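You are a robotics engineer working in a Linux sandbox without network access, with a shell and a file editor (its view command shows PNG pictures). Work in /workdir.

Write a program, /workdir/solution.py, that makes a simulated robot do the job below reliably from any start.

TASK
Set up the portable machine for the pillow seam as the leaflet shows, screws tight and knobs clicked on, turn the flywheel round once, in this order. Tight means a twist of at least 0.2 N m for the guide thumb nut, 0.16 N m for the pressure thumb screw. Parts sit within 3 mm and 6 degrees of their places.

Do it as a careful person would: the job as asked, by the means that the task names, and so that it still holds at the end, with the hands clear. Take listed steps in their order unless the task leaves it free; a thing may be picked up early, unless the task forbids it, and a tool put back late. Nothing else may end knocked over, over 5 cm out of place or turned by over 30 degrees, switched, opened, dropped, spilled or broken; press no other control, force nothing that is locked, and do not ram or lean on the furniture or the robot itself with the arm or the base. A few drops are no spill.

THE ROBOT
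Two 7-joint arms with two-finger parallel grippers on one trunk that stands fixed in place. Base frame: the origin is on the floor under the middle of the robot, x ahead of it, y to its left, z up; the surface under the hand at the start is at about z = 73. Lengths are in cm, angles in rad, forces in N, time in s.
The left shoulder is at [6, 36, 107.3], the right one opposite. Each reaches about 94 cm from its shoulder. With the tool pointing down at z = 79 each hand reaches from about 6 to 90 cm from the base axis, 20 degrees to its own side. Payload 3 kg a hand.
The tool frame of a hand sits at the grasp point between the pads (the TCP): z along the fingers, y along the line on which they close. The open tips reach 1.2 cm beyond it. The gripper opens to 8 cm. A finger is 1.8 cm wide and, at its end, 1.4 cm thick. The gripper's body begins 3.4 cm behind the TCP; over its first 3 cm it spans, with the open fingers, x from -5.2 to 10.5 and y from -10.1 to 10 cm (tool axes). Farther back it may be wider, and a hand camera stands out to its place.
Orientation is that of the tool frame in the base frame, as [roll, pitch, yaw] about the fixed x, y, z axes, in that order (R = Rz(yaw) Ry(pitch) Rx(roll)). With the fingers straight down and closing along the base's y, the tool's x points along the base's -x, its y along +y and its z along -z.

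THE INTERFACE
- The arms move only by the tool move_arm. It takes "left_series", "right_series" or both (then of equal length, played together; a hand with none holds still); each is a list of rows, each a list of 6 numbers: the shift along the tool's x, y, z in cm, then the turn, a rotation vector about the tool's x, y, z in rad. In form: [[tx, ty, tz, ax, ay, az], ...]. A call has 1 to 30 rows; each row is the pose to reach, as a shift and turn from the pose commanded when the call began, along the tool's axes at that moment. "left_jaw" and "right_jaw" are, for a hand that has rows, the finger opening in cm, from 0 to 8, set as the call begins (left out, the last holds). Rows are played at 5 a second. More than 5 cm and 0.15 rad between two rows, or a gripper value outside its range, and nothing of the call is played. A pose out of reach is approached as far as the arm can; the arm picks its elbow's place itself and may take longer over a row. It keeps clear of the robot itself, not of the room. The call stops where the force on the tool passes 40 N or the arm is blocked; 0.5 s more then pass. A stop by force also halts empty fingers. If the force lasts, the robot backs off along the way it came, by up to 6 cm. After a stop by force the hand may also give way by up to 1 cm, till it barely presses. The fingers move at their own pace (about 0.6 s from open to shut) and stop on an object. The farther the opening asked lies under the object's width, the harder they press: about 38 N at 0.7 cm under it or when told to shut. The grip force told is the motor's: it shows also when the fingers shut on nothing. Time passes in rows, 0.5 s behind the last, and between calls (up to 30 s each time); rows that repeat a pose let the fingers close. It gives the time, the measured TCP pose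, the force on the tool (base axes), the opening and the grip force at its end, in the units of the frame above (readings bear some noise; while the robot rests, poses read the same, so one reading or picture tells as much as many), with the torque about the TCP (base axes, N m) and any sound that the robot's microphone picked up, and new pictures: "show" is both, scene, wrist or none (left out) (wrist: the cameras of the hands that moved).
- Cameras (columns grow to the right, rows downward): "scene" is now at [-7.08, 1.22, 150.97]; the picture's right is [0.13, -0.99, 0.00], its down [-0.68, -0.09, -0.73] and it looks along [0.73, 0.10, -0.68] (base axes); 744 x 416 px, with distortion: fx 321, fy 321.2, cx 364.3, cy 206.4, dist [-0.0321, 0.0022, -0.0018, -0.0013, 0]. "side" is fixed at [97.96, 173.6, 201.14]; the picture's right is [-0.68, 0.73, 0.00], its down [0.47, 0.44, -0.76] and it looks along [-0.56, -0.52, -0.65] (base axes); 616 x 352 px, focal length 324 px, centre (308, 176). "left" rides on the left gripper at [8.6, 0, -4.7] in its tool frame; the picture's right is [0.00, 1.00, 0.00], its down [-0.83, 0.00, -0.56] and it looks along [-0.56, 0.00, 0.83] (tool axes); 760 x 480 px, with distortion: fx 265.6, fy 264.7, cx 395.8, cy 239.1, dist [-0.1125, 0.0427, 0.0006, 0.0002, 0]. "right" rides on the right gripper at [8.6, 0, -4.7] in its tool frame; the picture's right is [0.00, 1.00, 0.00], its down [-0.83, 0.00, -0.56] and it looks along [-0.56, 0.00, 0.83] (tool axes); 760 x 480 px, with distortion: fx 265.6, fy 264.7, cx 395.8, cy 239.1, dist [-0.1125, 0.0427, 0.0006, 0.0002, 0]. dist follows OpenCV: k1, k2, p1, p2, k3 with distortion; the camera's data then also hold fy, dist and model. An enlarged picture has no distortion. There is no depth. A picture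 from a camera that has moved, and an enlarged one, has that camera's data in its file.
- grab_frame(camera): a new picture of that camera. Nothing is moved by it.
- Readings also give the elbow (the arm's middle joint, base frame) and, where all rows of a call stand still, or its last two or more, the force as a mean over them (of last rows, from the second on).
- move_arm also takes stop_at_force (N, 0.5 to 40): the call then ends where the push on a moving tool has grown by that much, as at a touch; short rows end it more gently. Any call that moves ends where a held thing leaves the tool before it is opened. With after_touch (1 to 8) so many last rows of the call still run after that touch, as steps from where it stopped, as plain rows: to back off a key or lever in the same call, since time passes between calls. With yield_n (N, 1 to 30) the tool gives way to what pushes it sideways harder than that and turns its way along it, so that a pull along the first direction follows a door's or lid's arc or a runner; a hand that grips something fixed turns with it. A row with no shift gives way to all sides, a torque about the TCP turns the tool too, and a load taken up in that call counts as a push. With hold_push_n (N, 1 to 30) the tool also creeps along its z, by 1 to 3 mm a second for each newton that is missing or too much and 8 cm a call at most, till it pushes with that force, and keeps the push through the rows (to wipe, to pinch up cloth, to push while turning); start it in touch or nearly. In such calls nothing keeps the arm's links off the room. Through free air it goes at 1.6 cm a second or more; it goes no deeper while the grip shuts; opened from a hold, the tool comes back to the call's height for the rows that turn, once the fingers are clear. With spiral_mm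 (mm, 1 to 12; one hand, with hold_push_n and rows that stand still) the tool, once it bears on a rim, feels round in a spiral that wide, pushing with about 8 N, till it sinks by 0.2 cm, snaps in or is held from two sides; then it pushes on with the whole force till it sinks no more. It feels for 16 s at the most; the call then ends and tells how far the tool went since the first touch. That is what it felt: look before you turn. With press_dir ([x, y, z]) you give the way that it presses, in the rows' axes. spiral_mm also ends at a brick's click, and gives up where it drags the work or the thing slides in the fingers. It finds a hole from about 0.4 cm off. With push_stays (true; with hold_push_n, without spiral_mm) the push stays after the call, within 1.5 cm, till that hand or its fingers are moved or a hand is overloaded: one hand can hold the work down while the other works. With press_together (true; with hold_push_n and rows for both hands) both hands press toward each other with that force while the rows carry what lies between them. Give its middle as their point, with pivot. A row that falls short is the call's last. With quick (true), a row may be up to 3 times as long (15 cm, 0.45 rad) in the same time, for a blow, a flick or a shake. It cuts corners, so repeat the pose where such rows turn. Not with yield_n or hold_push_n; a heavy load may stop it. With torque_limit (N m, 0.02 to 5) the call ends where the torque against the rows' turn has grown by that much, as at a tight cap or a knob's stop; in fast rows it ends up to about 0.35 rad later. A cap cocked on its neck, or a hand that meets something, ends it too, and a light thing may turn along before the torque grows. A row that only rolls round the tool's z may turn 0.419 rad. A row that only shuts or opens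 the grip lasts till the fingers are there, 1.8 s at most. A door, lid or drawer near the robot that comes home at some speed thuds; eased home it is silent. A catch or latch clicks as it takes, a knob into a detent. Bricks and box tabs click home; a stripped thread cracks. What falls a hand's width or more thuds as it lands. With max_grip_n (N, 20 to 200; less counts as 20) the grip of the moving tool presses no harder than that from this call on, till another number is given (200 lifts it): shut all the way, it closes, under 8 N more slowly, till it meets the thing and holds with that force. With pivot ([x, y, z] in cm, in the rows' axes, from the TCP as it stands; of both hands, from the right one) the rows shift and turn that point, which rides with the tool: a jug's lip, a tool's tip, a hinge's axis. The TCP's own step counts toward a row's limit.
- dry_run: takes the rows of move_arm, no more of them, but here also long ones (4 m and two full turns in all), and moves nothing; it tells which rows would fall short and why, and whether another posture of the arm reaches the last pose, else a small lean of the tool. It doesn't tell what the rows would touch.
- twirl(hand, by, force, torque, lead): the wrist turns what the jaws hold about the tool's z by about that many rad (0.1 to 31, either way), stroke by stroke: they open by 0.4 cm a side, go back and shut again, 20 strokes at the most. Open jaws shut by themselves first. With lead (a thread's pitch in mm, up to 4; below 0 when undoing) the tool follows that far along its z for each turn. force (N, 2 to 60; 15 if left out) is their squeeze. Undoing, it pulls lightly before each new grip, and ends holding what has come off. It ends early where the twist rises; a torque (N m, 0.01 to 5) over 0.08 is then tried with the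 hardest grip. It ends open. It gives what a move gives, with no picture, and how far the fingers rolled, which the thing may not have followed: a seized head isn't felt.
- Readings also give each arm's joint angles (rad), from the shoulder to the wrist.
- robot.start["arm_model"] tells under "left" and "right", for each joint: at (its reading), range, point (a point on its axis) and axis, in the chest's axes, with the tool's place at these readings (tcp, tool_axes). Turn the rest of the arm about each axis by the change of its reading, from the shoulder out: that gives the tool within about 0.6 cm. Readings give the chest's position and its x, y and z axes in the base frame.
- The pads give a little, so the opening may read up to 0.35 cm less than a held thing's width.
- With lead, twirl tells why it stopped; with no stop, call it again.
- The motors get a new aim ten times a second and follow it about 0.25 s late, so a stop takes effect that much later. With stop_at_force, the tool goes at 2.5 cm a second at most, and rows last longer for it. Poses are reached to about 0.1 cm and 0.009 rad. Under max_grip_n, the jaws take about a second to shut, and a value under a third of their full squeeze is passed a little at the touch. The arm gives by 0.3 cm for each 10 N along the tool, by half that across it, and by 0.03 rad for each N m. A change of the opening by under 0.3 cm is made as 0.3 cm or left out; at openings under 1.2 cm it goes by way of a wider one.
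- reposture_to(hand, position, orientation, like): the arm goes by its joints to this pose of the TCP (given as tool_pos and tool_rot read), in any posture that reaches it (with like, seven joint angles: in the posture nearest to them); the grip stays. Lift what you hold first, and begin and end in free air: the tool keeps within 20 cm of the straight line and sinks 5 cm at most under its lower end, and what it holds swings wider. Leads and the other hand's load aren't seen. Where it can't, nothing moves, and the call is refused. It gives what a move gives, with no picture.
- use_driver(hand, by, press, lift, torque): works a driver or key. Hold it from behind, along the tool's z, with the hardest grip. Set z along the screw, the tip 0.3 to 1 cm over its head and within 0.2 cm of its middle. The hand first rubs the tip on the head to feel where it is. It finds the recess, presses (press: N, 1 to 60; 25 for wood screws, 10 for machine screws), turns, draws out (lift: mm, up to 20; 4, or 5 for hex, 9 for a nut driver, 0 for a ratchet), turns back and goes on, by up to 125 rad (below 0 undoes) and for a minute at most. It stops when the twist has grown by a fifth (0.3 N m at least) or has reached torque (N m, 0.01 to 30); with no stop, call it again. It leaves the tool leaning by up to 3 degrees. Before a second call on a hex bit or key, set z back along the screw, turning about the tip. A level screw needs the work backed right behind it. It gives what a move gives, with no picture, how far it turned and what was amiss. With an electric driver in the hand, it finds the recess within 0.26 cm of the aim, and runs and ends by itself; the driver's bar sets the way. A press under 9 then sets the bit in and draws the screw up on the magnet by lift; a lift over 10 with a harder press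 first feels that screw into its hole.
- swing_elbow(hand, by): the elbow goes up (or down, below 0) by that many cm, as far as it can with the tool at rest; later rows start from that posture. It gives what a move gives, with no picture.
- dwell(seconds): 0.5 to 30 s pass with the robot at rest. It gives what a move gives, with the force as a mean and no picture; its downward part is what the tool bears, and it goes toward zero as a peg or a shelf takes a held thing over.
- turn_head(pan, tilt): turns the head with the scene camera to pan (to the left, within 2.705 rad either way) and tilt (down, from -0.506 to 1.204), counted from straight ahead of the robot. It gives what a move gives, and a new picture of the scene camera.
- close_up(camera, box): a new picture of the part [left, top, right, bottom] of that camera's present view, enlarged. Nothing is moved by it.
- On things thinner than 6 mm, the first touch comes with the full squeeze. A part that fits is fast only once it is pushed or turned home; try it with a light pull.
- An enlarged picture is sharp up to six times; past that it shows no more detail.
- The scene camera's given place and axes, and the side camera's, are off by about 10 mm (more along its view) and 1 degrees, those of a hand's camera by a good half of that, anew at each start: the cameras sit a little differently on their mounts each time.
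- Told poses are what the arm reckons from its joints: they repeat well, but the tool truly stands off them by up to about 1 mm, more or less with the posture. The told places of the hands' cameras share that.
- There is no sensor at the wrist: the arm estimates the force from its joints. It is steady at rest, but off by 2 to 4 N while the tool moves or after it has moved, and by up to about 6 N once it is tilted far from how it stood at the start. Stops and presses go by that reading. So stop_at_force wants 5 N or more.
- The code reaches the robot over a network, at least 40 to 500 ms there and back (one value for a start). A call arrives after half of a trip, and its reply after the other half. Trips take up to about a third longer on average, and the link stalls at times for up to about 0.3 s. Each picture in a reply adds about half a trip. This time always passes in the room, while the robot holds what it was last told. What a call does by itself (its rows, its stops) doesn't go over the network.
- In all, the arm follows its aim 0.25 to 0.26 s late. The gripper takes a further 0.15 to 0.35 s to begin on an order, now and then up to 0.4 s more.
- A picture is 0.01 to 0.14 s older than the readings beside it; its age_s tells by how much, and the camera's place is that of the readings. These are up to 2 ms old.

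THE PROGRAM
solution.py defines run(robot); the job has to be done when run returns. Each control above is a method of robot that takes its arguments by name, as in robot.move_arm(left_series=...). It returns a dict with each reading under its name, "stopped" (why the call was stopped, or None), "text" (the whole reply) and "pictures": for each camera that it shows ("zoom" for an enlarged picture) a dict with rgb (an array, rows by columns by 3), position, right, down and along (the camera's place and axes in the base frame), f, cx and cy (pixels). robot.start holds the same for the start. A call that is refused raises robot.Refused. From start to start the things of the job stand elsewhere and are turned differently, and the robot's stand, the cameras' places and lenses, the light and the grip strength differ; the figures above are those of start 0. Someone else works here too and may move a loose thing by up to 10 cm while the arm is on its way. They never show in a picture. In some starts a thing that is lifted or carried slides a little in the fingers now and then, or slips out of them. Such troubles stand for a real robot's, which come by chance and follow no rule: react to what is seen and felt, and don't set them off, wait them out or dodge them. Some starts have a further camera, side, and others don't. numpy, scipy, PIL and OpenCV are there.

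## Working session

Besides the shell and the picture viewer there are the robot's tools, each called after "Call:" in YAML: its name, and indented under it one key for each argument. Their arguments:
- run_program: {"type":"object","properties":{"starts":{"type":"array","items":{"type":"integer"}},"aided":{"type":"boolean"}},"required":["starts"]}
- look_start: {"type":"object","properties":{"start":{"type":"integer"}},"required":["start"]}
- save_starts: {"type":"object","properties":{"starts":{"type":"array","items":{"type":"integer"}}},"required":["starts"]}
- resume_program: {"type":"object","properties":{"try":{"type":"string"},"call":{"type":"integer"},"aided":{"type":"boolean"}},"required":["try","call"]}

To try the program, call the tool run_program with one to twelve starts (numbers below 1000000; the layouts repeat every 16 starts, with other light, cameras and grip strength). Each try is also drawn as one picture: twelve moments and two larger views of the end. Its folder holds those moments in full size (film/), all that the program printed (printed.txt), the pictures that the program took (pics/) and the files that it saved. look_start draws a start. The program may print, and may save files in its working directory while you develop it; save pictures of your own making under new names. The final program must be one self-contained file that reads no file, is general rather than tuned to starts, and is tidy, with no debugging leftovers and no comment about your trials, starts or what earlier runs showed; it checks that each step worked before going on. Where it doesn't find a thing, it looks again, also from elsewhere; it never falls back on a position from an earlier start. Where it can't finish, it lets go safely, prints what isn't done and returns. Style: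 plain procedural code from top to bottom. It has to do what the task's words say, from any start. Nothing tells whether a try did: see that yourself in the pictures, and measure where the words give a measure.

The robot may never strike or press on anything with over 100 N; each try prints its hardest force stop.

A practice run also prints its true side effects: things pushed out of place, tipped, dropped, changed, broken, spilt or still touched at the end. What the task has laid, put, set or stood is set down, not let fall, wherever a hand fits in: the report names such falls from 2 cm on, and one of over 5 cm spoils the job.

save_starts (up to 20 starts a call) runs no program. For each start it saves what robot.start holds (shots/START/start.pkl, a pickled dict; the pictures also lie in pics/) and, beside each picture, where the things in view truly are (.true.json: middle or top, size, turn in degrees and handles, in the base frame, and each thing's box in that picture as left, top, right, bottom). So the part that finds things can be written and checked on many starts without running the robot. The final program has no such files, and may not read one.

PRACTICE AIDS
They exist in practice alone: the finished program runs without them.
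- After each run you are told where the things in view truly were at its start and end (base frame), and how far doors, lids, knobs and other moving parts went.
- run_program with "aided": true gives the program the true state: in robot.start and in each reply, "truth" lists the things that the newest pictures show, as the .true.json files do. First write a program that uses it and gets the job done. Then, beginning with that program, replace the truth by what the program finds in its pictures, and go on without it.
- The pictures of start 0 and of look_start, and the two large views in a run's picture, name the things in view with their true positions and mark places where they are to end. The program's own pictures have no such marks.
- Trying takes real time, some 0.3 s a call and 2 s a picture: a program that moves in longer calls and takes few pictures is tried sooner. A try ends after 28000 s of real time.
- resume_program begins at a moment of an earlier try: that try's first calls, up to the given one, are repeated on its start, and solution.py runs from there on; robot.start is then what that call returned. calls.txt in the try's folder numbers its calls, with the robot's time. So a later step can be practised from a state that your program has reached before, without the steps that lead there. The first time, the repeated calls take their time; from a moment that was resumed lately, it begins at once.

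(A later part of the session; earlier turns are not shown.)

```bash
cd /workdir; sed -n 151,400p src/34_find.py; cat src/40_arm.py
```

```text
    """The nearest pose in which a part can rest on a level floor, and by what angle it differs."""
    up, side = pose[2, :3], np.radians(PIN_LEAN if name == "pin" else 90)
    stable = [UP, -UP, np.sin(side) * unit(up * (1, 1, 0)) + np.cos(side) * UP] if is_round(name) else [*np.eye(3), *-np.eye(3)]
    nearest = max(stable, key=up.dot)
    angle = np.arccos(min(up @ nearest, 1))
    turn = from_twist(np.r_[middle(name), angle * unit(np.cross(nearest, up))])
    return pose @ turn @ frame(-middle(name)), np.degrees(angle)


def fit_resting(name, pose, views):
    """Fits a part that lies about. It is taken to lie level unless it clearly leans."""
    free = fit_part(name, pose, views)
    level, angle = levelled(name, free[0])
    if angle > 20:
        return free
    level = fit_part(name, level, views, FLAT)
    return level if level[1] > free[1] - 0.08 or angle < 4.5 else free


def leans_of(name, fallen):
    """The leans at which a part may lie."""
    if name == "pin":
        return 0, PIN_LEAN
    on_side = (90,) * (name not in ("plate", "cover", "guide", "felt"))
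    return (0, *on_side, *(180,) * (name not in REVERSIBLE)) if fallen else (0,)


def guesses(name, views, places, fallen):
    """Poses in which the part may lie, the likeliest first, going by colour."""
    found, maps = [], {}
    hiders = [shape for shape in known_shapes(name) if np.median(shape.half) > 2 and shape.half[2] > 1]
    for lean, on_top in product(leans_of(name, fallen), {False, fallen}):
        lying = frame(pitch=lean) @ frame(-middle(name))
        body = carry(lying, skin(name, 0.2))
        height = 4.2 if np.ptp(body[:, 2]) > 3.5 and name != "pin" else 1.6
        if (height, on_top) not in maps:
            raised = np.maximum(floor_under(places, on_top) - now.table - TRAY_FLOOR, 0)
            votes = colour_map({shape.colour for shape in solids(name)}, height + raised, views, places, hiders)
            maps[height, on_top] = votes * (raised > 10 if on_top else edge_room(places) > 0)
        turns = [0] if is_round(name) and lean % 180 == 0 else range(0, 360, 8)
        for score, pose in likely_poses(body[:, :2], turns, maps[height, on_top], places, 6 if on_top else 14):
            rise = floor_under(pose[:3, 3], on_top) - now.table - body[:, 2].min()
            for prop in (0.8, 0) if name in ("plate", "felt") else (0, 1.2) if fallen and not is_round(name) else (0,):
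                found.append((score, shifted(pose @ lying, (rise + prop) * UP)))
    likely = [pose for _, pose in sorted(found, key=lambda entry: -entry[0]) if not is_taken(name, pose)]
    return likely + [shifted(seat_of(name), height * UP) for height in (0.3, -STEPS[name].runs) if name in now.handled]


def edge_room(places):
    """How far each place lies inside the edge of the table top round the mat."""
    local = (places - now.poses["mat"][:2, 3]) @ now.poses["mat"][:2, :2]
    return np.minimum(local - (-24.3, -78), (35, 55) - local).min(-1)


def seat_of(name):
    return now.poses["machine"] @ frame(STEPS[name].seat)


def equal_turns(name):
    """The turns about its upright after which a part is the same."""
    return range(0, 360, 15) if is_round(name) else (0, 180) if name in ("cover", "extension") else (0,)


def is_seated(name, pose):
    """Whether a part at this pose is on its seat, though it may yet have to be pushed or screwed home."""
    local, highest = inverse(seat_of(name)) @ pose, 0.25 if name in ("plate", "cover") else 0.5
    turn = min(abs((yaw_of(local) - equal + 180) % 360 - 180) for equal in equal_turns(name))
    return length(local[:2, 3]) < 0.5 and -STEPS[name].runs - 0.5 < local[2, 3] < highest and local[2, 2] > 0.985 and turn < 8


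def is_taken(name, pose):
    """Whether another thing is known to be at this place."""
    if is_seated(name, pose):
        return False
    points = carry(pose, 0.8 * skin(name) + 0.2 * middle(name))
    behind, aside, _ = carry(inverse(now.poses["leaflet"]), points.mean(0))
    if behind > 0.3 and abs(aside) < 27:
        return True
    return any(np.mean(distance_to(shape, points) < 0) > 0.05 for shape in obstacles(name, "leaflet", *TRAYS)
               if np.median(shape.half) > 0.5)


def is_pierced(name, pose, views):
    """Whether the middle of a round part's upper face differs from the ring round it. That tells the nut from the screw."""
    ring = np.array([(np.cos(a), np.sin(a), 0) for a in np.arange(0, 6.2, 0.5)])
    inner, outer = (carry(pose, radius * ring + 2 * middle(name) * (pose[2, 2] > 0)) for radius in (0.12, 0.65))
    contrasts = [length(np.median(tones(view, inner), 0) - np.median(tones(view, outer), 0))
                 for view in views if in_sight(view, outer, known_shapes(name)).all()]
    return np.mean(contrasts or [0]) > 0.15


def hollows_seen(name, pose, views):
    """How many more points on the rims of a part's hollows the views show than they lack."""
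    edges, balance = edges_of([shape for shape in SHAPES[name] if not shape.colour]), 0
    for view in views:
        points, along = outline(view, edges, pose)
        seen = in_sight(view, points, placed(SHAPES[name], pose) + known_shapes(name))
        if seen.any():
            _, offset, clearness, pixel = edge_offsets(view, points[seen], along[seen], 0.1)
            balance += np.sum(clearness * (abs(offset) < 0.04 + pixel) - 0.45)
    return balance


def right_way_up(name, found, views):
    """Of a fit and the fit of the part turned over, the one that the part's hollows speak for, or else the handier."""
    over = fit_resting(name, found[0] @ frame(2 * middle(name), pitch=180), views)
    if name in REVERSIBLE:
        return over if found[0][:3, 2] @ (-0.5, 0, 1) < 0 else found
    pose = max(found[0], over[0], key=lambda pose: hollows_seen(name, pose, views))
    return pose, max(found[1], over[1])


def variants(name, pose, fallen):
    """Other ways in which a part may lie about where a poor fit has put it: leaning on something, or on its side."""
    centre = carry(pose, middle(name))
    top = frame(centre + middle(name))
    poses = [top @ frame(pitch=pitch, roll=roll) @ inverse(top) @ pose
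             for pitch, roll in ((0, 0), (25, 0), (-25, 0), (0, 25), (0, -25))]
    if fallen and is_round(name) and 90 in leans_of(name, fallen):
        height = max(floor_under(centre) + solids(name)[0].half[0], centre[2] - 0.5)
        poses += [frame((*centre[:2], height), yaw, 90) @ frame(-middle(name)) for yaw in range(0, 180, 30)]
    return poses


def is_well_seen(name, pose, views):
    """Whether a good deal of a part at this pose is in sight from two places."""
    eyes = [view.told[:3, 3] for view in views if in_sight(view, carry(pose, skin(name)), known_shapes(name)).mean() > 0.5]
    return is_seated(name, pose) or (len(eyes) > 1 and length(np.ptp(eyes, axis=0)) > 3)


def find_part(name, rough_views, views, places, fallen):
    """Searches the places for a part, which may have fallen over. Returns its pose and how sure that is."""
    best = None, 0
    for guess in guesses(name, rough_views, places, fallen):
        near = [view for view in views if in_sight(view, carry(guess, [middle(name)]), [])[0]]
        fits = [fit_resting(name, guess, near)]
        if max(0.25, best[1] - 0.3) < fits[0][1] < (0.88 if fallen else 0.7):
            fits += [fit_resting(name, pose, near) for pose in variants(name, fits[0][0], fallen)]
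        pose, sure = max(fits, key=lambda entry: entry[1] - 0.04 * (levelled(name, entry[0])[1] > 3))
        if fallen and sure > 0.4 and name not in ("pin", "guide", "cover"):
            pose, sure = right_way_up(name, (pose, sure), near)
        hole_up = name == "nut" or pose[2, 2] < 0
        if name in ("nut", "screw") and abs(pose[2, 2]) > 0.5 and not is_seated(name, pose):
            sure /= 1 if is_pierced(name, pose, near) == hole_up else 3
        if not is_well_seen(name, pose, near):
            sure *= 0.7
        if sure > best[1] and not is_taken(name, pose):
            best = pose, sure
        if best[1] > (0.9 if fallen else 0.8):
            break
    return best


# ---------------------------------------------------------------- what the arms can reach

def read_arm(start, hand):
    model, chest = start["arm_model"][hand], frame(start["chest position"])
    chest[:3, :3] = np.transpose(start["chest axes"])
    low, high = np.transpose(model["range"])
    low[3] = 0.5    # the elbow is straight there
    return SimpleNamespace(at=np.array(model["at"]), low=low, high=high, tool=tool(hand),
                           points=carry(chest, model["point"]), axes=unit(model["axis"] @ chest[:3, :3].T))


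def arm_frames(hand, angles):
    """For rows of joint angles: the tool's poses, and the joints' points and axes."""
    arm, chain, points, axes = now.arms[hand], np.tile(np.eye(4), (len(angles), 1, 1)), [], []
    for point, axis, angle in zip(arm.points, arm.axes, (angles - arm.at).T):
        points.append(chain[:, :3, :3] @ point + chain[:, :3, 3])
        axes.append(chain[:, :3, :3] @ axis)
        chain[:, :3, :3] = chain[:, :3, :3] @ Rotation.from_rotvec(angle[:, None] * axis).as_matrix()
        chain[:, :3, 3] = points[-1] - chain[:, :3, :3] @ point
    return chain @ arm.tool, np.stack(points, 1), np.stack(axes, 1)


def solve_arm(hand, goals, angles, rounds, ease=0.0):
    """Joint angles for the goals, and how far they stay from the limits (below zero if a goal is missed).

    With ease, the elbow also moves up, and away from the limits and the wall.
    """
    arm = now.arms[hand]
    for count in range(rounds):
        tools, points, axes = arm_frames(hand, angles)
        miss = np.c_[(goals[:, :3, 3] - tools[:, :3, 3]) / 50,
                     Rotation.from_matrix(goals[:, :3, :3] @ tools[:, :3, :3].swapaxes(1, 2)).as_rotvec()]
        effect = np.concatenate([np.cross(axes, tools[:, None, :3, 3] - points) / 50, axes], 2).swapaxes(1, 2)
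        wish = np.clip(angles, arm.low + 0.4, arm.high - 0.4) - angles - angles * (0, 0, 0.15, 0, 0.15, 0, 0)
        if "wall" in now.poses:
            crowding = np.maximum(now.poses["wall"][1, 3] + WALL + 18 - points[:, 3, 1], 0)
            wish[:, :3] += crowding[:, None] * np.cross(axes[:, :3], points[:, 3:4] - points[:, :3])[..., 1] / 300
        wish = wish[..., None] * ease * (count < rounds - 4)
        change = wish + effect.swapaxes(1, 2) @ np.linalg.solve(effect @ effect.swapaxes(1, 2) + 1e-4 * np.eye(6),
                                                                miss[..., None] - effect @ wish)
        change = change[..., 0] / np.maximum(1, abs(change).max(1) / 0.4)
        angles = np.clip(angles + change, arm.low, arm.high)
    return angles, np.where(length(miss) < 0.005, np.minimum(angles - arm.low, arm.high - angles).min(1), -1)


def postures_for(hand, goals):
    """The easiest posture for each goal."""
    arm, found = now.arms[hand], []
    for wrist in np.linspace(arm.low[6], arm.high[6], 7)[1::2]:
        found.append(solve_arm(hand, goals, np.tile([0.3, 0.4, 0, 1.8, 0, 1.0, wrist], (len(goals), 1)), 30, 0.8))
    angles, margins = map(np.array, zip(*found))
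    best = np.argmax(np.minimum(margins, 0.3) - 0.1 * abs(angles[..., 4]), 0)
    return angles[best, np.arange(len(goals))]


def follow(hand, path, posture):
    """The postures along a path, and how far they stay from the limits."""
    postures, margin = [posture], 1.0
    for pose in path:
        angles, margins = solve_arm(hand, pose[None], postures[-1][None], 6)
        postures.append(angles[0])
        margin = min(margin, margins[0])
    return np.array(postures[1:]), margin


def obstacles(*but):
    return [shape for shape in known_shapes(*but) if shape.colour]


def standing(shapes):
    """Those that stand out over the trays' floors."""
    return [shape for shape in shapes if shape.pose[2, 3] + shape.half[2] > now.table + 0.9 or shape.half[0] < 9]


def clearance(points, shapes, enough=3.0):
    """For each set of points, how near it comes to the shapes."""
    gaps, centres = np.full(len(points), enough), points.mean(1)
    radii = length(points - centres[:, None]).max(1)
    for shape in shapes:
        near = distance_to(shape, centres) - radii < np.where(gaps > 0, gaps, -np.inf)
        if near.any():
            gaps[near] = np.minimum(gaps[near], distance_to(shape, points[near]).min(1))
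    return gaps


def carry_all(poses, points):
    return points @ poses[:, :3, :3].swapaxes(1, 2) + poses[:, None, :3, 3]


def hand_room(poses, opening, shapes):
    """How much room the fingers and the rest of the hand have at each pose."""
    fingers = carry_all(poses, np.vstack([skin_of(shape, 0.45) for shape in hand_shapes(opening)[:6]]))
    body = carry_all(poses, np.vstack([skin_of(shape, 1.1) for shape in hand_shapes(opening)[6:]]))
    grounded = np.minimum(clearance(fingers, shapes), fingers[..., 2].min(1) - now.table) < -0.2
    return (np.where(grounded, -1, clearance(fingers + 0.25 * UP, standing(shapes))),
            np.minimum(clearance(body, shapes), body[..., 2].min(1) - now.table))


def other(hand):
    return HANDS[hand == "left"]


def forearm_room(hand, angles, shapes):
    """How far the arm stays from the shapes, the table and the other hand in each posture."""
    tools, points, axes = arm_frames(hand, angles)
    elbow, wrist, flange, inward = points[:, 3], points[:, 5], points[:, 6], (8.2 if hand == "right" else -8.2) * axes[:, 5]
    balls = np.stack([flange - back * tools[:, :3, 2] for back in (0, 4.5, 9, 13.5)]
                     + [wrist + part * (elbow - wrist) + side * inward * (1 - part)
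                        for part in (0, 0.15, 0.3, 0.5, 0.75, 1) for side in (0, 1)], 1)
    apart = length(np.hstack([balls[..., :2], tools[:, None, :2, 3]]) - PARKED[other(hand)]).min(1) - 18
    return np.min([clearance(balls, shapes, 10.0), clearance(points[:, 2:4], shapes, 14.0) - 4,
                   balls[..., 2].min(1) - now.table, apart], 0) - 5.5


def is_near(pose, second, distance):
    """Whether two poses are alike, a turn of 4 degrees counting as about a centimetre."""
    return length(to_twist(inverse(pose) @ second) * (1, 1, 1, 15, 15, 15)) < distance


def failures_like(pose):
    """How often this step has gone wrong with the tool aimed at about this pose."""
    return sum(is_near(failed, pose, 4) for failed in now.failed)


def rate_paths(paths, opening, shapes, hands=HANDS):
    """Rates ways out from a place. paths[i] lists tool poses from that place to the travel height.

    For each hand that can follow one, yields an approach: its merit, both its ends, the posture at its top and the
    room that the fingers have. It counts for less if something blocks the camera's sight or the closing fingers, or if
    one like it has failed.
    """
    fingers, body = np.full((2, len(paths)), 3.0)
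    for poses in paths.swapaxes(0, 1):
        free = (fingers > 0) & (body > 0.1)
        if free.any():
            fingers[free], body[free] = np.minimum((fingers[free], body[free]), hand_room(poses[free], opening, shapes))
    numbers = np.flatnonzero((fingers > 0) & (body > 0.1))
    if not len(numbers):
        return
    sight = carry_all(paths[numbers, 0], np.linspace((1, 0, 0), (8.4, 0, -4.6), 12))
    hampered = (clearance(sight, standing(shapes)) < 0.3) | (hand_room(paths[numbers, 0], opening - SLACK, shapes)[0] < 0)
    for hand in hands:
        angles, margin, room = postures_for(hand, paths[numbers, 0]), 0.4, 3.0
        for poses in paths[numbers].swapaxes(0, 1):
            angles, margins = solve_arm(hand, poses, angles, 10)
            margin, room = np.minimum(margin, margins), np.minimum(room, forearm_room(hand, angles, shapes))
        for i in np.flatnonzero((margin > 0.1) & (room > 0.3)):
            merit = 3 * min(fingers[numbers[i]], 0.8) + 1.5 * np.sqrt(body[numbers[i]]) + 0.3 * room[i] + 6 * margin[i]
            merit -= 3 * (hampered[i] + failures_like(paths[numbers[i], 0]))
            yield SimpleNamespace(hand=hand, number=numbers[i], merit=merit - 0.2 * abs(angles[i, [2, 4, 6]]).sum(),
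                                  tool=paths[numbers[i], 0], top=paths[numbers[i], -1], posture=angles[i],
                                  room=fingers[numbers[i]])
```

```bash
cd /workdir; cat src/42_plan.py
```

```text
# ---------------------------------------------------------------- planning

def make_grip(width, at, facing, tilt, tip):
    """The tool's pose in the part's frame, and the part's width there."""
    lean = np.radians(tilt)
    pose = pointing_down((*at, tip + 1.2 * np.cos(lean) + 0.65 * abs(np.sin(lean))), facing, tilt)
    return shifted(pose, (0, -0.45 * np.sign(tilt) * (abs(tilt) > 40), 0)), width


def fits_hand(name, grip):
    """Whether the part stays clear of the gripper's body."""
    return clearance(carry(inverse(grip[0]), skin(name))[None], hand_shapes(grip[1])[6:])[0] > 0.4


def seating_grips(name):
    way = STEPS[name]
    return [make_grip(way.width, way.at, way.facing, tilt, tip) for tip in way.tips for tilt in way.tilts]


def carrying_grips(name):
    """Grips for moving a part about. If none of the usual ones gets at it, also odd ones, high enough for a tray's rim."""
    way = STEPS[name]
    holds = list(filter(None, [(way.width, way.at, way.facing, way.tips[-1]), way.other]))
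    tilts = (0, 15, 30, -20) + (48, 56, -50, 75, -75, 99, -99) * (name == "pin")
    flips = (0, 180) if len(equal_turns(name)) == 1 else (0,)
    for more_tilts, least_tip in (((), 0), ((22, -30, 40), 0), ((22, -30, 40), 0.68)):
        grips = [make_grip(width, at, facing + flip, tilt, max(tip, least_tip))
                 for width, at, facing, tip in holds for tilt in tilts + more_tilts for flip in flips]
        grips = [grip for grip in grips if fits_hand(name, grip)]
        if approaches(name, now.poses[name], grips):
            break
    return grips


def all_round_grips(name, narrowest=2):
    """Grips on a part's main body from every side, for one that has fallen over or is hemmed in."""
    body, grips = solids(name)[0], []
    sides = [frame(yaw=yaw) for yaw in ((90,) if body.round else (0, 90, 180, 270))]
    sides += [frame(roll=90), frame(roll=-90)] * (narrowest < 2 or not body.round)
    for past, side, along, tilt in product((0.45, 0.15), sides, (-2.7, 2.7) if body.half[1] > 4 else (0,), range(0, 360, 10)):
        pose = body.pose @ frame((0, along, 0)) @ side @ frame(pitch=tilt) @ frame((past - 1.2) * UP)
        width = round(2 * abs(side[:3, 1]) @ body.half, 2)
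        if narrowest < width < 6 and not (body.round and side[2, 2] < 0.5 and tilt) and fits_hand(name, (pose, width)):
            grips.append((pose, width))
    return grips


def height_of(pose):
    """How high over the table the lowest part of the hand is at this tool pose."""
    return carry(pose, [(0, 0, 0), (10.6, 0, -5), (-5.2, 0, -4.6), (0, 10.4, -3.4), (0, -10.4, -3.4)])[:, 2].min() - now.table


def way_out(pose, *offsets):
    """Tool poses from a place by way of the offsets and then up to the travel height; from far out, also inward."""
    path = [pose] + [shifted(pose, offset) for offset in offsets]
    climb = np.array([min(0.4 * (76 - path[-1][0, 3]), 0), 0, max(TRAVEL - height_of(path[-1]), 3)])
    return path + [shifted(path[-1], climb * (part ** 2, 0, part)) for part in (0.15, 0.35, 0.65, 1)]


def way_up(hand):
    """The way from where a hand is to the travel height: straight up, or first out from under the machine's arm."""
    ways = [way_out(tool(hand))[1:]]
    if floor_under(tool(hand)[:3, 3]) > now.table + 1:
        ways += [way_out(tool(hand), 0.7 * UP, now.poses["machine"][:3, :3] @ (0, -far, 1))[1:] for far in (6, 12)]
    return max(ways, key=lambda way: min(np.min(hand_room(np.array(way[-4:]), round(opening(hand)), obstacles())), 0.3))


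def with_grip(approach, grip, offsets):
    """Completes an approach by the pose of the part, the opening of the fingers and the offsets of its way out."""
    vars(approach).update(part=approach.tool @ inverse(grip[0]), width=grip[1], offsets=offsets,
                          opening=round(grip[1] + SLACK + min(approach.room, 1.0), 1))
    return approach


def approaches(name, pose, grips, offsets=(), hands=HANDS, turns=None):
    """The best way for each hand and grip to a part at this pose: {(hand, number of the grip): approach}.

    A way straight down that has failed twice is left out.
    """
    best = {}
    for width in {width for _, width in grips}:
        tools = [(number, pose @ frame(yaw=turn) @ grip[0]) for number, grip in enumerate(grips) if grip[1] == width
                 for turn in turns or equal_turns(name)]
        tools = [(number, at) for number, at in tools if at[2, 2] < 0 and abs(at[2, 1]) < 0.2
                 and (offsets or failures_like(at) < 2)]
        paths = np.reshape([way_out(at, *offsets) for _, at in tools], (-1, len(offsets) + 5, 4, 4))
        for way in rate_paths(paths, width + SLACK, obstacles(name), hands):
            key = way.hand, tools[way.number][0]
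            way.merit -= 1.5 * key[1] / len(grips) + 4 * abs(way.tool[2, 1])
            if key not in best or way.merit > best[key].merit:
                best[key] = with_grip(way, grips[key[1]], offsets)
    if not best and not offsets and floor_under(pose[:3, 3]) > now.table + 1:
        return approaches(name, pose, grips, (1.5 * UP, 1.5 * UP + now.poses["machine"][:3, :3] @ (0, -8, 2)), hands)
    return best


def seat_approaches(name, grips, height=0.0):
    """The ways to a part this high over its seat. The nut needs room for a first stroke."""
    way = STEPS[name]
    lifted = (way.rise - way.sinks) * UP
    return approaches(name, shifted(seat_of(name), (way.sinks + height) * UP), grips,
                      (lifted, lifted + now.poses["machine"][:3, :3] @ way.away), turns=(0, 15, 30) * (name == "nut"))


def best_pair(takes, puts):
    """The merit, take and put of the best transfer that keeps to one hand and one grip."""
    pairs = [(takes[key].merit + puts[key].merit, takes[key], puts[key]) for key in takes if key in puts]
    return max(pairs, key=lambda pair: pair[0], default=None)


def free_spots(name, pose):
    """Places on the table or the trays where there is room for a part now at this pose, the handiest first."""
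    places = grid((40, 85), (-45, 70), 3.0).reshape(-1, 2)
    radius = length(skin(name) - middle(name)).max()
    places = places[edge_room(places) > radius + 1.5]
    spots = np.array([(*place, floor_under(place)) for place in places])
    room = clearance(spots[:, None] + 0.3 * UP, standing(obstacles(name)), 12.0) - radius
    here = (pose[:2, 3] + now.poses["machine"][:2, 3] + (50, 0)) / 3
    chosen = []
    for i in np.argsort(length(places - here) - 3 * np.minimum(room, 6) + 2 * np.maximum(places[:, 0] - 65, 0)):
        if room[i] > 1.5 and all(length(spots[i] - spot) > 7 for spot in chosen):
            chosen.append(spots[i])
    return chosen


def resting_poses(name, spot, leans):
    """Ways to lay a part down at a spot. A lean of None keeps it as it lies."""
    for lean in leans + (PIN_LEAN,) * (name == "pin"):
        lying = levelled(name, now.poses[name])[0] if lean is None else frame(pitch=lean)
        lying = shifted(lying, -carry(lying, middle(name)))
        lift = -carry(lying, skin(name))[:, 2].min()
        for turn in (0,) if is_round(name) and abs(lying[2, 2]) > 0.99 else (0, 45, -45, 90, -90, 135, -135, 180):
            yield frame(spot + lift * UP, yaw_of(now.poses["machine"]) + turn) @ lying


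def plan_move(name, grips, worth=lambda pose: 1.0, leans=(0,)):
    """The take and put that lay a part down at a free spot. worth rates its pose there, or gives None for a useless one."""
    grips = [grips[number] for number in sorted({number for _, number in approaches(name, now.poses[name], grips)})]
    takes, found = approaches(name, now.poses[name], grips), []
    for spot in free_spots(name, now.poses[name])[:12] if takes else ():
        for pose in resting_poses(name, spot, leans):
            merit = worth(pose)
            pair = merit and best_pair(takes, approaches(name, pose, grips, hands={hand for hand, _ in takes}))
            if pair:
                found.append((pair[0] + merit, *pair[1:]))
        if len(found) >= 4:
            break
    if not found:
        raise NoWay(f"no hand can bring the {name} to its place")
    return max(found, key=lambda entry: entry[0])[1:]


def plan_drag(name):
    """How the shut fingertips come down on a part that no grip gets at. Its way out leads into the open."""
    pose, shapes = now.poses[name], standing(obstacles(name))
    body = carry(pose, skin(name))
    top = body[body[:, 2] > body[:, 2].max() - 0.25]
    spot = inverse(pose) @ frame(top[length(top - top.mean(0) - UP).argmin()])
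    grips = [(spot @ make_grip(0, (0, 0), yaw, tilt, 0)[0], 0)
             for tilt in (0, 20, -20, 40, -40, -60) for yaw in range(0, 360, 20)]
    shifts = np.array([frame(yaw=yaw)[:3, 0] * far for yaw in range(0, 360, 20) for far in (3, 6, 10)])
    rooms = np.array([clearance(body + 0.3 * UP + part * shifts[:, None], shapes, 6.0) for part in np.linspace(0, 1, 11)])
    ends = body.mean(0) + shifts
    free = rooms.min(0) > np.minimum(rooms[0], 0.3) - 0.05
    free &= (floor_under(ends) == floor_under(body.mean(0))) & (edge_room(ends[:, :2]) > 5)
    for i in sorted(np.flatnonzero(free), key=lambda i: 0.2 * shifts[i, 0] + 0.1 * length(shifts[i]) - rooms[-1, i]):
        ways = approaches(name, pose, grips, (0.7 * UP, 0.7 * UP + shifts[i]), turns=(0,))
        if ways:
            return max(ways.values(), key=lambda way: way.merit)
    raise NoWay(f"no hand gets at the {name}")


def plan_transfer(name):
    """The take and put that bring a part to its seat, or else to a spot for a new grip; and whether it is the seat.

    A pin that lies is first stood up on the machine's bed.
    """
    upright = now.poses[name][2, 2] > 0.7
    grips = seating_grips(name) if upright else carrying_grips(name)
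    stands = [now.poses["machine"] @ frame(at) for at in STANDS]
    goals = [seat_approaches(name, grips)] if upright else [approaches(name, stand, grips) for stand in stands]

    def direct(pose):
        takes = approaches(name, pose, grips, hands={hand for puts in goals for hand, _ in puts})
        return next(filter(None, (best_pair(takes, puts) for puts in goals)), (None,))

    pair = direct(now.poses[name])[1:]
    return (*pair, upright) if pair else (*plan_move(name, carrying_grips(name), lambda pose: direct(pose)[0]), False)


def plan_put_aside():
    """How the load can be set down as it is held: at a free spot, upright if that can be; or else where it was taken."""
    load = now.load
    options = ((0,), 0), ((12,), 0), ((0,), 0.8), ((90, 180), 0), ((25, 78, 110, 155), 0)    # leans, and room for the fingertips
    choices = [resting_poses(load.name, spot + gap * UP, leans)
               for (leans, gap), spot in product(options, free_spots(load.name, load_pose()))]
    for poses in choices + [[shifted(origin, gap * UP)] for origin in load.origins for gap in (0, 0.6)]:
        puts = [put for pose in poses
                for put in approaches(load.name, pose, [(inverse(load.held), load.width)], hands=[load.hand]).values()]
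        if puts:
            return max(puts, key=lambda put: put.merit)
    raise Setback(f"there is no room to set the {load.name} down")


def meeting_spots():
    """Places in the open where the hands may meet, some at each height, with their hazards."""
    chosen = []
    for height in (13, 20, 29, 38):
        spots = np.insert(grid((46, 72), (-25, 36), 3.0).reshape(-1, 2), 2, now.table + height, 1)
        spots = spots[clearance(spots[:, None], standing(obstacles()), 12.0) > 9]
        spots = spots[np.max([length(spots - now.arms[hand].points[0]) for hand in HANDS], 0) < 80]
        for _ in range(3):
            if len(spots):
                costs = hazard(spots) + 0.1 * length(spots[:, :2] - (50, 0))
                chosen.append((spots[costs.argmin()], costs.min()))
                spots = spots[length(spots - chosen[-1][0]) > 10]
    return chosen


def meeting_ways(name, spot, giver, given, taken):
    """Approaches of both hands to a part in the air between them, with these grips; None if they can't meet so."""
    toward = (0, -1 if giver == "left" else 1, 0)
    facing = from_twist(np.r_[0, 0, 0, Rotation.align_vectors([toward], [given[0][:3, 2] - taken[0][:3, 2]])[0].as_rotvec()])
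    turns, ways = list(product((0, 25, -25), range(0, 360, 30))), []
    for hand, grip in ((giver, given), (other(giver), taken)):
        tools = [frame(spot, *turn) @ facing @ grip[0] for turn in turns]
        paths = np.array([way_out(at, *np.outer((-3, -6, -9, -12, -16), at[:3, 2])) for at in tools])
        ways.append({turns[way.number]: with_grip(way, grip, (-16 * way.tool[:3, 2],))
                     for way in rate_paths(paths, grip[1] + SLACK, obstacles(name), [hand])
                     if np.min(hand_room(paths[way.number], 8, obstacles(name))) > 2})
        turns = list(ways[-1])
        if not turns:
            return None
    return best_pair(*ways)[1:]


def plan_handover(name):
    """How one hand takes a part that has fallen over, and passes it to the other, which gets it by its top."""
    grips, aloft, options = all_round_grips(name), frame((now.table + 50) * UP), []
    from_top = [(frame(yaw=turn) @ pose, width) for pose, width in grips for turn in equal_turns(name)[::6]
                if pose[2, 2] < -0.9 and hand_room(shifted(pose, (now.table - 0.2) * UP)[None], width, [])[0] > 0]
    for (_, number), take in approaches(name, now.poses[name], grips).items():
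        giver = placed(hand_shapes(take.width), aloft @ grips[number][0])
        for pose, width in from_top:
            fingers, body = np.min(hand_room(aloft @ pose @ [frame(), frame(-2 * UP)], width, giver), 1)
            if fingers > 0.3 and body > 0.8:
                options.append((take.merit + 3 * min(fingers, 1) + body - 10 * pose[2, 2], take, grips[number], (pose, width)))
    options = product(sorted(options, key=lambda option: -option[0])[:20], meeting_spots())
    for (_, take, given, taken), (spot, _) in sorted(options, key=lambda option: option[1][1] - 4 * option[0][0]):
        ways = meeting_ways(name, spot, take.hand, given, taken)
        if ways:
            return take, *ways
    raise NoWay(f"no hand can turn the {name} over")


def carrying_paths(first, last, body):
    """Ways for a tool that holds these points from one pose to another: straight, or along the machine's front."""
    machine, least = now.poses["machine"], to_twist(last @ inverse(first)) * (0, 0, 0, 1, 1, 1)
    for level, turn in product(range(6, TRAVEL, 3), (least, least - 2 * np.pi * unit(least))):
        low = [now.table + level - carry(pose, body)[:, 2].min() + pose[2, 3] for pose in (first, last)]
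        start, end = (np.r_[pose[:2, 3], max(pose[2, 3], z)] for pose, z in zip((first, last), low))
        ways = [([start, end], [])]
        for lane in (-13, -18):
            near, far = (np.r_[carry(machine, (carry(inverse(machine), at)[0], lane, 0))[:2], max(low)] for at in (start, end))
            ways += product(([start, far], [start, near, far]), ([end], [np.r_[far[:2], end[2]], end]))
        for turning, rest in ways:
            corners = np.array([first[:3, 3], *turning, *rest, last[:3, 3]])
            legs = length(np.diff(corners, axis=0))
            turns = np.r_[0, legs[1:len(turning)] + 0.1, np.zeros(len(rest) + 1)]
            marks = np.cumsum(np.ceil(np.r_[0, np.maximum(legs / 2.5, length(turn) / 0.12 * turns / turns.sum())]))
            steps = np.transpose([np.interp(np.arange(marks[-1] + 1), marks, values)
                                  for values in (*corners.T, np.cumsum([0, *turns]) / turns.sum())])
            path = np.array([from_twist(part * turn) @ first for part in steps[:, 3]])
            path[:, :3, 3] = steps[:, :3]
            yield path


def hazard(points):
    """How bad a fall from each point would be: from high up, over or behind the machine, or by the table's edge."""
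    (x, y, z), edge = carry(inverse(now.poses["machine"]), points).T, edge_room(points[:, :2])
    return z + 30 * (abs(x) < 25) * (y > -10) + 5 * np.maximum(6 + z / 2 - edge, 0) + 70 * (edge < 2)


def safe_route(way_in):
    """Tool poses that carry the load to where a way in begins, at the least hazard. None if the arm can't follow."""
    load, shapes = now.load, obstacles()
    body = carry(load.held, skin(load.name))
    for path in sorted(carrying_paths(tool(load.hand), way_in[0], body), key=lambda path: hazard(path[:, :3, 3]).sum()):
        room = np.min([clearance(carry_all(path, body), shapes), *hand_room(path, load.width, shapes)], 0)
        sweep = carry_all(path, np.array([(0, 10, 0), (0, -10, 0)]))[..., :2]
        needs = [np.clip(room[end] - 0.1, 0, 0.6) + 0.15 * length(sweep - sweep[end]).max(1) for end in (0, -1)]
        if np.all(room > np.min(needs, 0).clip(0, 1.8)):
            postures, margin = follow(load.hand, [*path, *way_in], joints(load.hand))
            room = forearm_room(load.hand, postures, shapes)
            if margin > 0.15 and room.min() > 0.3 and room[1:len(path)].min() > min(room[0] - 0.1, 1):
                return path
    return None


def rehearse(machine):
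    """Plans the job with the machine at this pose. Returns its merit and the parts that it would shut in."""
    real, now.poses = now.poses, {**now.poses, "machine": machine}
    merit, shut_in = 0 if plan_flywheel([8]) else -30 if plan_flywheel([6]) else -999, []
    for name in filter(real.__contains__, STEPS) if merit > -100 else ():
        try:
            take, put, seated = plan_transfer(name)
            merit += min(take.merit - 5, 0) + (min(put.merit - 4, 0) if seated else -2)
        except Setback:
            if approaches(name, real[name], carrying_grips(name)) or not seat_approaches(name, seating_grips(name)):
                merit -= 100
            else:
                shut_in.append(name)
        now.poses[name] = seat_of(name)
    now.poses = real
    return merit - sum(6 if approaches(name, real[name], carrying_grips(name)) else 100 for name in shut_in), shut_in


def plan_flywheel(backs=(8, 4.5)):
    """The approach to the flywheel, from as far back along its axis as there is room.

    Its first is the tool's pose on the machine as a stroke begins.
    """
    hub = frame(WHEEL, pitch=-90)
    rolls = [[hub @ frame(yaw=first - part * STROKE) for part in (1, 0.5, 0)] for first in range(0, 360, 20)]
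    for back in backs:
        out = back * now.poses["machine"][:3, 0]
        paths = np.array([[*tools[:2], *way_out(tools[2], out)] for tools in now.poses["machine"] @ rolls])
        way = max(rate_paths(paths, 8, obstacles()), key=lambda way: way.merit, default=None)
        if way:
            vars(way).update(first=rolls[way.number][2], out=out)
            return way
    return None


def machine_places():
    """Places for the machine, its front toward the robot; the handiest first."""
    poses = np.array([frame((x, y, now.table), yaw) for x in range(56, 77, 2) for y in range(-16, 30)
                      for yaw in (-90, -80, -70, -100, -110)])
    foot = carry_all(poses, skin_of(SHAPES["machine"][2], 1.5))
    free = (clearance(foot, obstacles("machine")) > 1.2) & (edge_room(foot[..., :2]).min(1) > 3)
    poses = np.array([now.poses["machine"], *poses[free]])
    over = carry_all(inverse(poses), np.array([pose[:3, 3] + 12 * UP for name, pose in now.poses.items() if name in STEPS]))
    gaps = np.min([distance_to(shape, over) for shape in solids("machine")], 0)
    stretch = length(carry_all(poses, np.array([(*WELL, 0)]))[:, 0, :2] - now.arms["left"].points[0, :2])
    cost = (0.4 * abs(stretch - 62) + 0.1 * abs(poses[:, 1, 3]) + 0.1 * abs(np.array([*map(yaw_of, poses)]) + 90)
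            + 0.05 * np.sum(np.maximum(14 - gaps, 0) ** 2, 1))
    cost[0] -= 3
    tried = []
    for pose in poses[np.argsort(cost)]:
        if not any(is_near(pose, earlier, 3) for earlier in tried):
            tried.append(pose)
            yield pose


def plan_machine_move(last, highest):
    """How to take the machine by its arm, and its poses on the way to last, lifted as little as may be."""
    first, shapes = now.poses["machine"], obstacles("machine")
    hull = np.vstack([skin_of(shape, 1.2) for shape in solids("machine")[:6]])
    grips = [make_grip(HANDLE.width, HANDLE.at, flip, tilt, HANDLE.tips[0]) for tilt in HANDLE.tilts for flip in (0, 180)]
    takes = sorted(approaches("machine", first, grips).values(), key=lambda take: -take.merit)
    least, shift = yaw_of(inverse(first) @ last), last[:3, 3] - first[:3, 3]
    turns = (least, least - np.copysign(360, least))[:1 + int(abs(least) > 120)]
    for lift, turn, bend in product(np.arange(2, highest, 1.2), turns, [(0, 0, 0), (-4, 0, 0), (0, -4, 0), (0, 4, 0)]):
        path = np.array([frame(first[:3, 3] + part * shift + np.sin(np.pi * part) * np.array(bend) + lift * UP,
                               yaw_of(first) + part * turn) for part in np.linspace(0, 1, 25)])
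        for take in takes if clearance(carry_all(path, hull), shapes).min() > 1.5 else ():
            tools = np.array([first, *path, last, shifted(last, 12 * UP)]) @ inverse(first) @ take.tool
            if follow(take.hand, tools, take.posture)[1] > 0.2:
                return take, path
    return None


def choose_machine_place():
    """A place for the machine, and the parts that have to be fetched from behind it beforehand."""
    rated = []
    for count, place in zip(range(40), machine_places()):
        if np.allclose(place, now.poses["machine"]) or plan_machine_move(place, 4.5 + count):
            rated.append((*rehearse(place), place))
            log("place", place[:2, 3], "%.0f %.1f" % (yaw_of(place), rated[-1][0]), rated[-1][1])  # DEBUG
        if sum(merit > -100 for merit, _, _ in rated) >= 5:
            break
    if not rated:
        raise Setback("there is no room to turn the machine")
    _, shut_in, place = max(rated, key=lambda entry: entry[0])
    return place, shut_in


def plan_fetch(name, machine):
    """The take and put that bring a part to where it can be reached once the machine stands at this pose."""
    hull = placed(solids("machine"), machine)

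    def worth(pose):
        real, now.poses = now.poses, {**now.poses, "machine": machine, name: pose}
        free = clearance(carry(pose, skin(name))[None], hull, 6.0)[0] > 5
        merits = [take.merit for take in approaches(name, pose, carrying_grips(name)).values()] if free else []
        now.poses = real
        return max(merits, default=None)

    return plan_move(name, carrying_grips(name), worth)
```

```bash
cd /workdir; cat src/50_move.py src/52_survey.py src/90_run.py
```

```text
# ---------------------------------------------------------------- moving and looking

def call(control, **arguments):
    reply = getattr(now.robot, control)(**arguments)
    now.calls += 1  # DEBUG
    if "left_tool_pos" in reply:
        note_readings(reply)
        if now.load and "snap" in (reply.get("heard") or ""):
            now.clicked.add(now.load.name)
        if control != "move_arm" and reply.get("stopped"): log("!! stop", control, reply["stopped"][:90])  # DEBUG
        if reply.get("heard") or [k for k in reply if "reach" in k or "leant" in k]: log("!!", control, reply.get("heard"), [k for k in reply if "reach" in k or "leant" in k])  # DEBUG
    return reply


def note_readings(reply):
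    now.readings = reply
    for hand in HANDS:
        roll, pitch, yaw = np.degrees(reply[hand + "_tool_rot"])
        now.tools[hand] = frame(reply[hand + "_tool_pos"], yaw, pitch, roll) @ now.tool_error[hand]


def tool(hand):
    return now.tools[hand]


def joints(hand):
    return np.array(now.readings[hand + "_joint angles"])


def opening(hand):
    return now.readings[hand + "_grip_width"]


def move(hand, *poses, step=4.0, turn_rad=0.13, jaw=None, **options):
    """Moves the tool through the poses. Returns whether it got there without a stop."""
    start, told = tool(hand), inverse(now.tool_error[hand])
    path = [pose for first, last in zip((start,) + poses, poses) for pose in between(first, last, step, turn_rad)]
    path += [poses[-1]] * 2
    if jaw is not None:
        options[hand + "_jaw"] = float(np.clip(jaw, 0, 8))
    while path:
        rows, path = path[:30], path[30:]
        options[hand + "_series"] = [to_twist(inverse(start @ told) @ pose @ told).tolist() for pose in rows]
        if call("move_arm", **options)["stopped"]:
            log("stopped", now.readings["stopped"][11:60], now.readings[hand + "_ft_force"], "short by", rows[-1][:3, 3] - tool(hand)[:3, 3])  # DEBUG
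            return False
        start = rows[-1]
    return True


def go(hand, *poses, **options):
    if not move(hand, *poses, **options):
        raise Setback(now.readings["stopped"].split(";")[0])


def settle(hand, pose):
    """Takes out what is left between the tool's position and that of the pose."""
    for _ in range(3):
        left = pose[:3, 3] - tool(hand)[:3, 3]
        if length(left) > 0.035:
            go(hand, shifted(tool(hand), left))


def ease(hand):
    """Gives way to whatever still pushes on the tool."""
    force = np.array(now.readings[hand + "_ft_force"])
    if length(force) > 8:
        move(hand, shifted(tool(hand), force * GIVE))


def set_jaw(hand, width, force=40):
    """A stop by force halts the fingers, so the order is then given again."""
    if not any(move(hand, *[tool(hand)] * 3, jaw=width, max_grip_n=force) for _ in range(3)):
        raise Setback(f"the {hand} fingers are held up")


def withdraw(hand):
    """Takes the hand back out the way it came."""
    if hand in now.way_back:
        go(hand, *now.way_back.pop(hand), step=1.2)


def rise(hand):
    withdraw(hand)
    if height_of(tool(hand)) < TRAVEL - 3:
        go(hand, *way_up(hand), step=3)


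def reposture(hand, pose, posture):
    try:
        return call("reposture_to", hand=hand, position=pose[:3, 3].tolist(), like=posture.tolist(),
                    orientation=angles_of(pose).tolist())
    except now.robot.Refused:
        log("reposture refused", np.array(now.readings[hand + "_joint angles"]), posture)  # DEBUG
        return None


def swing_to(hand, pose, posture=None):
    """Takes the arm over the table, by its joints, to a pose at the travel height."""
    rise(hand)
    posture = postures_for(hand, pose[None])[0] if posture is None else posture
    if not reposture(hand, pose, posture):
        path = arm_frames(hand, np.linspace(joints(hand), posture, 10)[1:-1])[0]
        path[:, 2, 3] = np.maximum(path[:, 2, 3], pose[2, 3])
        go(hand, *path, pose)
        reposture(hand, pose, posture)
    if abs(now.readings[hand + "_joint angles"] - posture).max() > 0.15: log("swing off", now.readings[hand + "_joint angles"], posture, now.readings["stopped"])  # DEBUG
    if length(tool(hand)[:3, 3] - pose[:3, 3]) > 2:
        raise Setback(f"the {hand} hand met something on its way")


def park(hand):
    pose = pointing_down((*PARKED[hand], now.table + TRAVEL))
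    if length(tool(hand)[:3, 3] - pose[:3, 3]) > 2:
        swing_to(hand, pose)


def travel(hand, pose, posture=None):
    park(other(hand))
    swing_to(hand, pose, posture)


def look(hand, box=None):
    reply = call("close_up", camera=hand, box=box) if box else call("grab_frame", camera=hand)
    view = make_view(reply["pictures"]["zoom" if box else hand], hand, round(opening(hand), 1))
    view.tool = now.tools[hand] = view.told @ inverse(now.first[hand].mount) @ now.tool_error[hand]
    if now.load and now.load.hand == hand:
        view.load = placed(solids(now.load.name), now.load.held)
    return view


def look_at(hand, points):
    """An enlarged view of the points."""
    first = now.first[hand]
    seen = carry(inverse(tool(hand) @ first.mount @ now.mount_error[hand]), points)
    slopes = np.clip(seen[:, :2] / np.maximum(seen[:, 2:], 1), -1.5, 1.5)
    pixels = cv2.projectPoints(np.c_[slopes, np.ones(len(seen))], np.zeros(3), np.zeros(3), first.lens, first.dist)[0][:, 0]
    half = first.size / 2 * np.clip(np.max((np.ptp(pixels, axis=0) + 24) / first.size), 0.22, 1)
    centre = np.clip((pixels.min(0) + pixels.max(0)) / 2, half, first.size - half)
    return look(hand, np.r_[centre - half, centre + half].astype(int).tolist())


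def look_all_round(hand):
    """A whole view and four enlarged ones that tile it."""
    call("dwell", seconds=0.5)
    width, height = now.first[hand].size
    return [look(hand)] + [look(hand, [int(x * width), int(y * height), int((x + 0.4) * width), int((y + 0.4) * height)])
                           for x, y in product((0.12, 0.52), (0, 0.29))]


def look_over_bench(hand):
    """Views of the hand's half of the bench from five stations."""
    stations, side = [], 1 if hand == "left" else -1
    for x, y, yaw, tilt in ((56, 7, -20, -5), (62, 19, 70, -10), (68, 27, 0, -30), (62, 36, -80, 0), (52, 35, 0, 5)):
        travel(hand, pointing_down((x, 5 + side * y, now.table + TRAVEL + (2 if now.fitted else -1)), side * yaw, tilt))
        stations.append(look_all_round(hand))
    return stations


def search(name, stations, places, fallen, least):
    """Notes the part's pose if the stations' views show it at least that surely."""
    whole, tiles = [views[0] for views in stations], sum([views[1:] for views in stations], [])
    pose, sure = find_part(name, whole, tiles, places, fallen)
    log("found", name, "%.2f" % sure, err(name, pose))  # DEBUG
    if sure > least:
        now.poses[name] = pose
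    return sure > least


def lowest_level(heights):
    """The lowest height that many spots share."""
    company = np.sum(abs(heights[:, None] - heights) < 0.15, 1)
    lowest = heights[company > 0.3 * company.max()].min()
    return np.median(heights[abs(heights - lowest) < 0.4])


def survey():
    """Looks over the whole bench with both hands, calibrates their cameras and finds everything."""
    stations, spots = [], []
    for hand in HANDS:
        own = look_over_bench(hand)
        spots.append(calibrate(hand, own))
        balance_colours(hand, [views[0] for views in own])
        stations += own
    spots, whole = np.vstack(spots), [views[0] for views in stations]
    now.table = lowest_level(spots[abs(spots[:, 2] - now.table) < 2.5, 2])
    log("table", now.table, [to_twist(now.mount_error[h]) for h in HANDS])  # DEBUG
    for name in ("machine", "mat", *TRAYS, "basket"):
        pose, sure = find_large(name, whole)
        log("found", name, "%.2f" % sure, err(name, pose))  # DEBUG
        if sure > 0.25:
            now.poses[name] = pose
        elif name in ("machine", "mat"):
            raise Setback(f"the {name} is nowhere to be seen")
    now.poses["wall"] = now.poses["mat"]
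    now.poses["leaflet"] = find_leaflet(spots)
    for least, name in product((0.7, 0.5), SEARCH_ORDER):
        if name not in now.poses:
            search(name, stations, grid(*BENCH, 0.3), False, least)


def find_again(name):
    """Looks for a thing round where it was last seen, and then all over the bench.

    If it was last on the machine, that may have been shifted with it, and is looked for first.
    """
    stations, last = [], now.poses.get(name)
    if last is not None and name != "machine":
        x, y = now.poses.pop(name)[:2, 3]
        if floor_under(last[:3, 3]) > now.table + 1:
            find_again("machine")
        hand, places = HANDS[int(y < 0)], grid((x - 18, x + 18), (y - 18, y + 18), 0.3)
        for dx, dy, yaw in ((0, 7, 0), (0, -7, 0), (8, 0, 40), (-8, 0, -40)):
            shoulder = now.arms[hand].points[0, :2]
            stretch = (max(x + dx, 42), max(y + dy, now.poses["mat"][1, 3] - 64)) - shoulder
            travel(hand, pointing_down((*shoulder + stretch * min(1, 66 / length(stretch)), now.table + TRAVEL), yaw, -15))
            set_jaw(hand, 8)
            stations.append(look_all_round(hand))
            if len(stations) > 1 and search(name, stations, places, name in now.handled, 0.7):
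                return
    for hand in HANDS:
        stations += look_over_bench(hand)
    if name == "machine":
        pose, sure = find_large(name, [views[0] for views in stations])
        if sure > 0.25:
            return place_machine(pose)
    elif search(name, stations, grid(*BENCH, 0.3), True, 0.5):
        return
    raise Setback(f"the {name} is nowhere to be seen")


def place_machine(pose):
    """Notes the machine's pose, and with it those of the parts on it."""
    change = pose @ inverse(now.poses["machine"])
    for name in ("machine", *now.fitted):
        now.poses[name] = change @ now.poses[name]


# ---------------------------------------------------------------- the job

def begin(robot):
    vars(now).update(robot=robot, tools={}, table=73.0, poses={}, load=None, first={}, way_back={},
                     fitted=[], handled=set(), clicked=set(), subject=None, aim=None, failed=[], run_down=0, mark=None, turned=0,
                     mount_error=dict.fromkeys(HANDS, frame()), tool_error=dict.fromkeys(HANDS, frame()),
                     wood=dict.fromkeys(HANDS, np.zeros(3)))
    note_readings(robot.start)
    now.arms = {hand: read_arm(robot.start, hand) for hand in HANDS}
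    for hand in HANDS:
        picture = robot.start["pictures"][hand]
        view = make_view(picture, hand, 8)
        now.first[hand] = SimpleNamespace(mount=inverse(tool(hand)) @ view.told, lens=view.lens,
                                          dist=np.array(picture.get("dist", [0.0] * 5)), size=np.array(view.image.shape[1::-1]))


def carry_out(task):
    """Does one step of the job. After a setback it frees the hands, looks again and tries anew. Returns whether it worked."""
    part = now.subject = task if task in STEPS else None
    lost, now.aim, now.failed = [part] if part and part not in now.poses else [], None, []
    for _ in range(10):
        try:
            free_hands()
            while lost:
                find_again(lost[0])
                del lost[0]
            now.subject = part
            {"survey": survey, "machine": move_machine, "flywheel": turn_flywheel}.get(task, lambda: mount(task))()
            return True
        except (Setback, now.robot.Refused, ValueError) as setback:    # the last: a picture held nothing to work on
            print(f"{task}: {setback.args[0]}")
            log("SETBACK", setback)  # DEBUG
            now.failed += [now.aim] * (now.aim is not None)
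            now.aim = None
            lost = [name for name in ("machine", *STEPS) if name in (*setback.args, *lost, now.subject)]
    return False


def run(robot):
    if not restore(robot): begin(robot)  # DEBUG
    # FINAL begin(robot)
    tasks = ["survey", "machine", *STEPS, "flywheel"]
    # FINAL while tasks and carry_out(tasks[0]):
    while tasks and (checkpoint(tasks[0]) or carry_out(tasks[0])):  # DEBUG
        del tasks[0]
    try:
        free_hands()
        for hand in HANDS:
            park(hand)
    except (Setback, robot.Refused, ValueError) as setback:
        print(f"The hands are not clear: {setback.args[0]}")
    print(f"Not done: {', '.join(tasks)}." if tasks else "The machine is set up and its flywheel turned round once.")
    final_look()  # DEBUG
```

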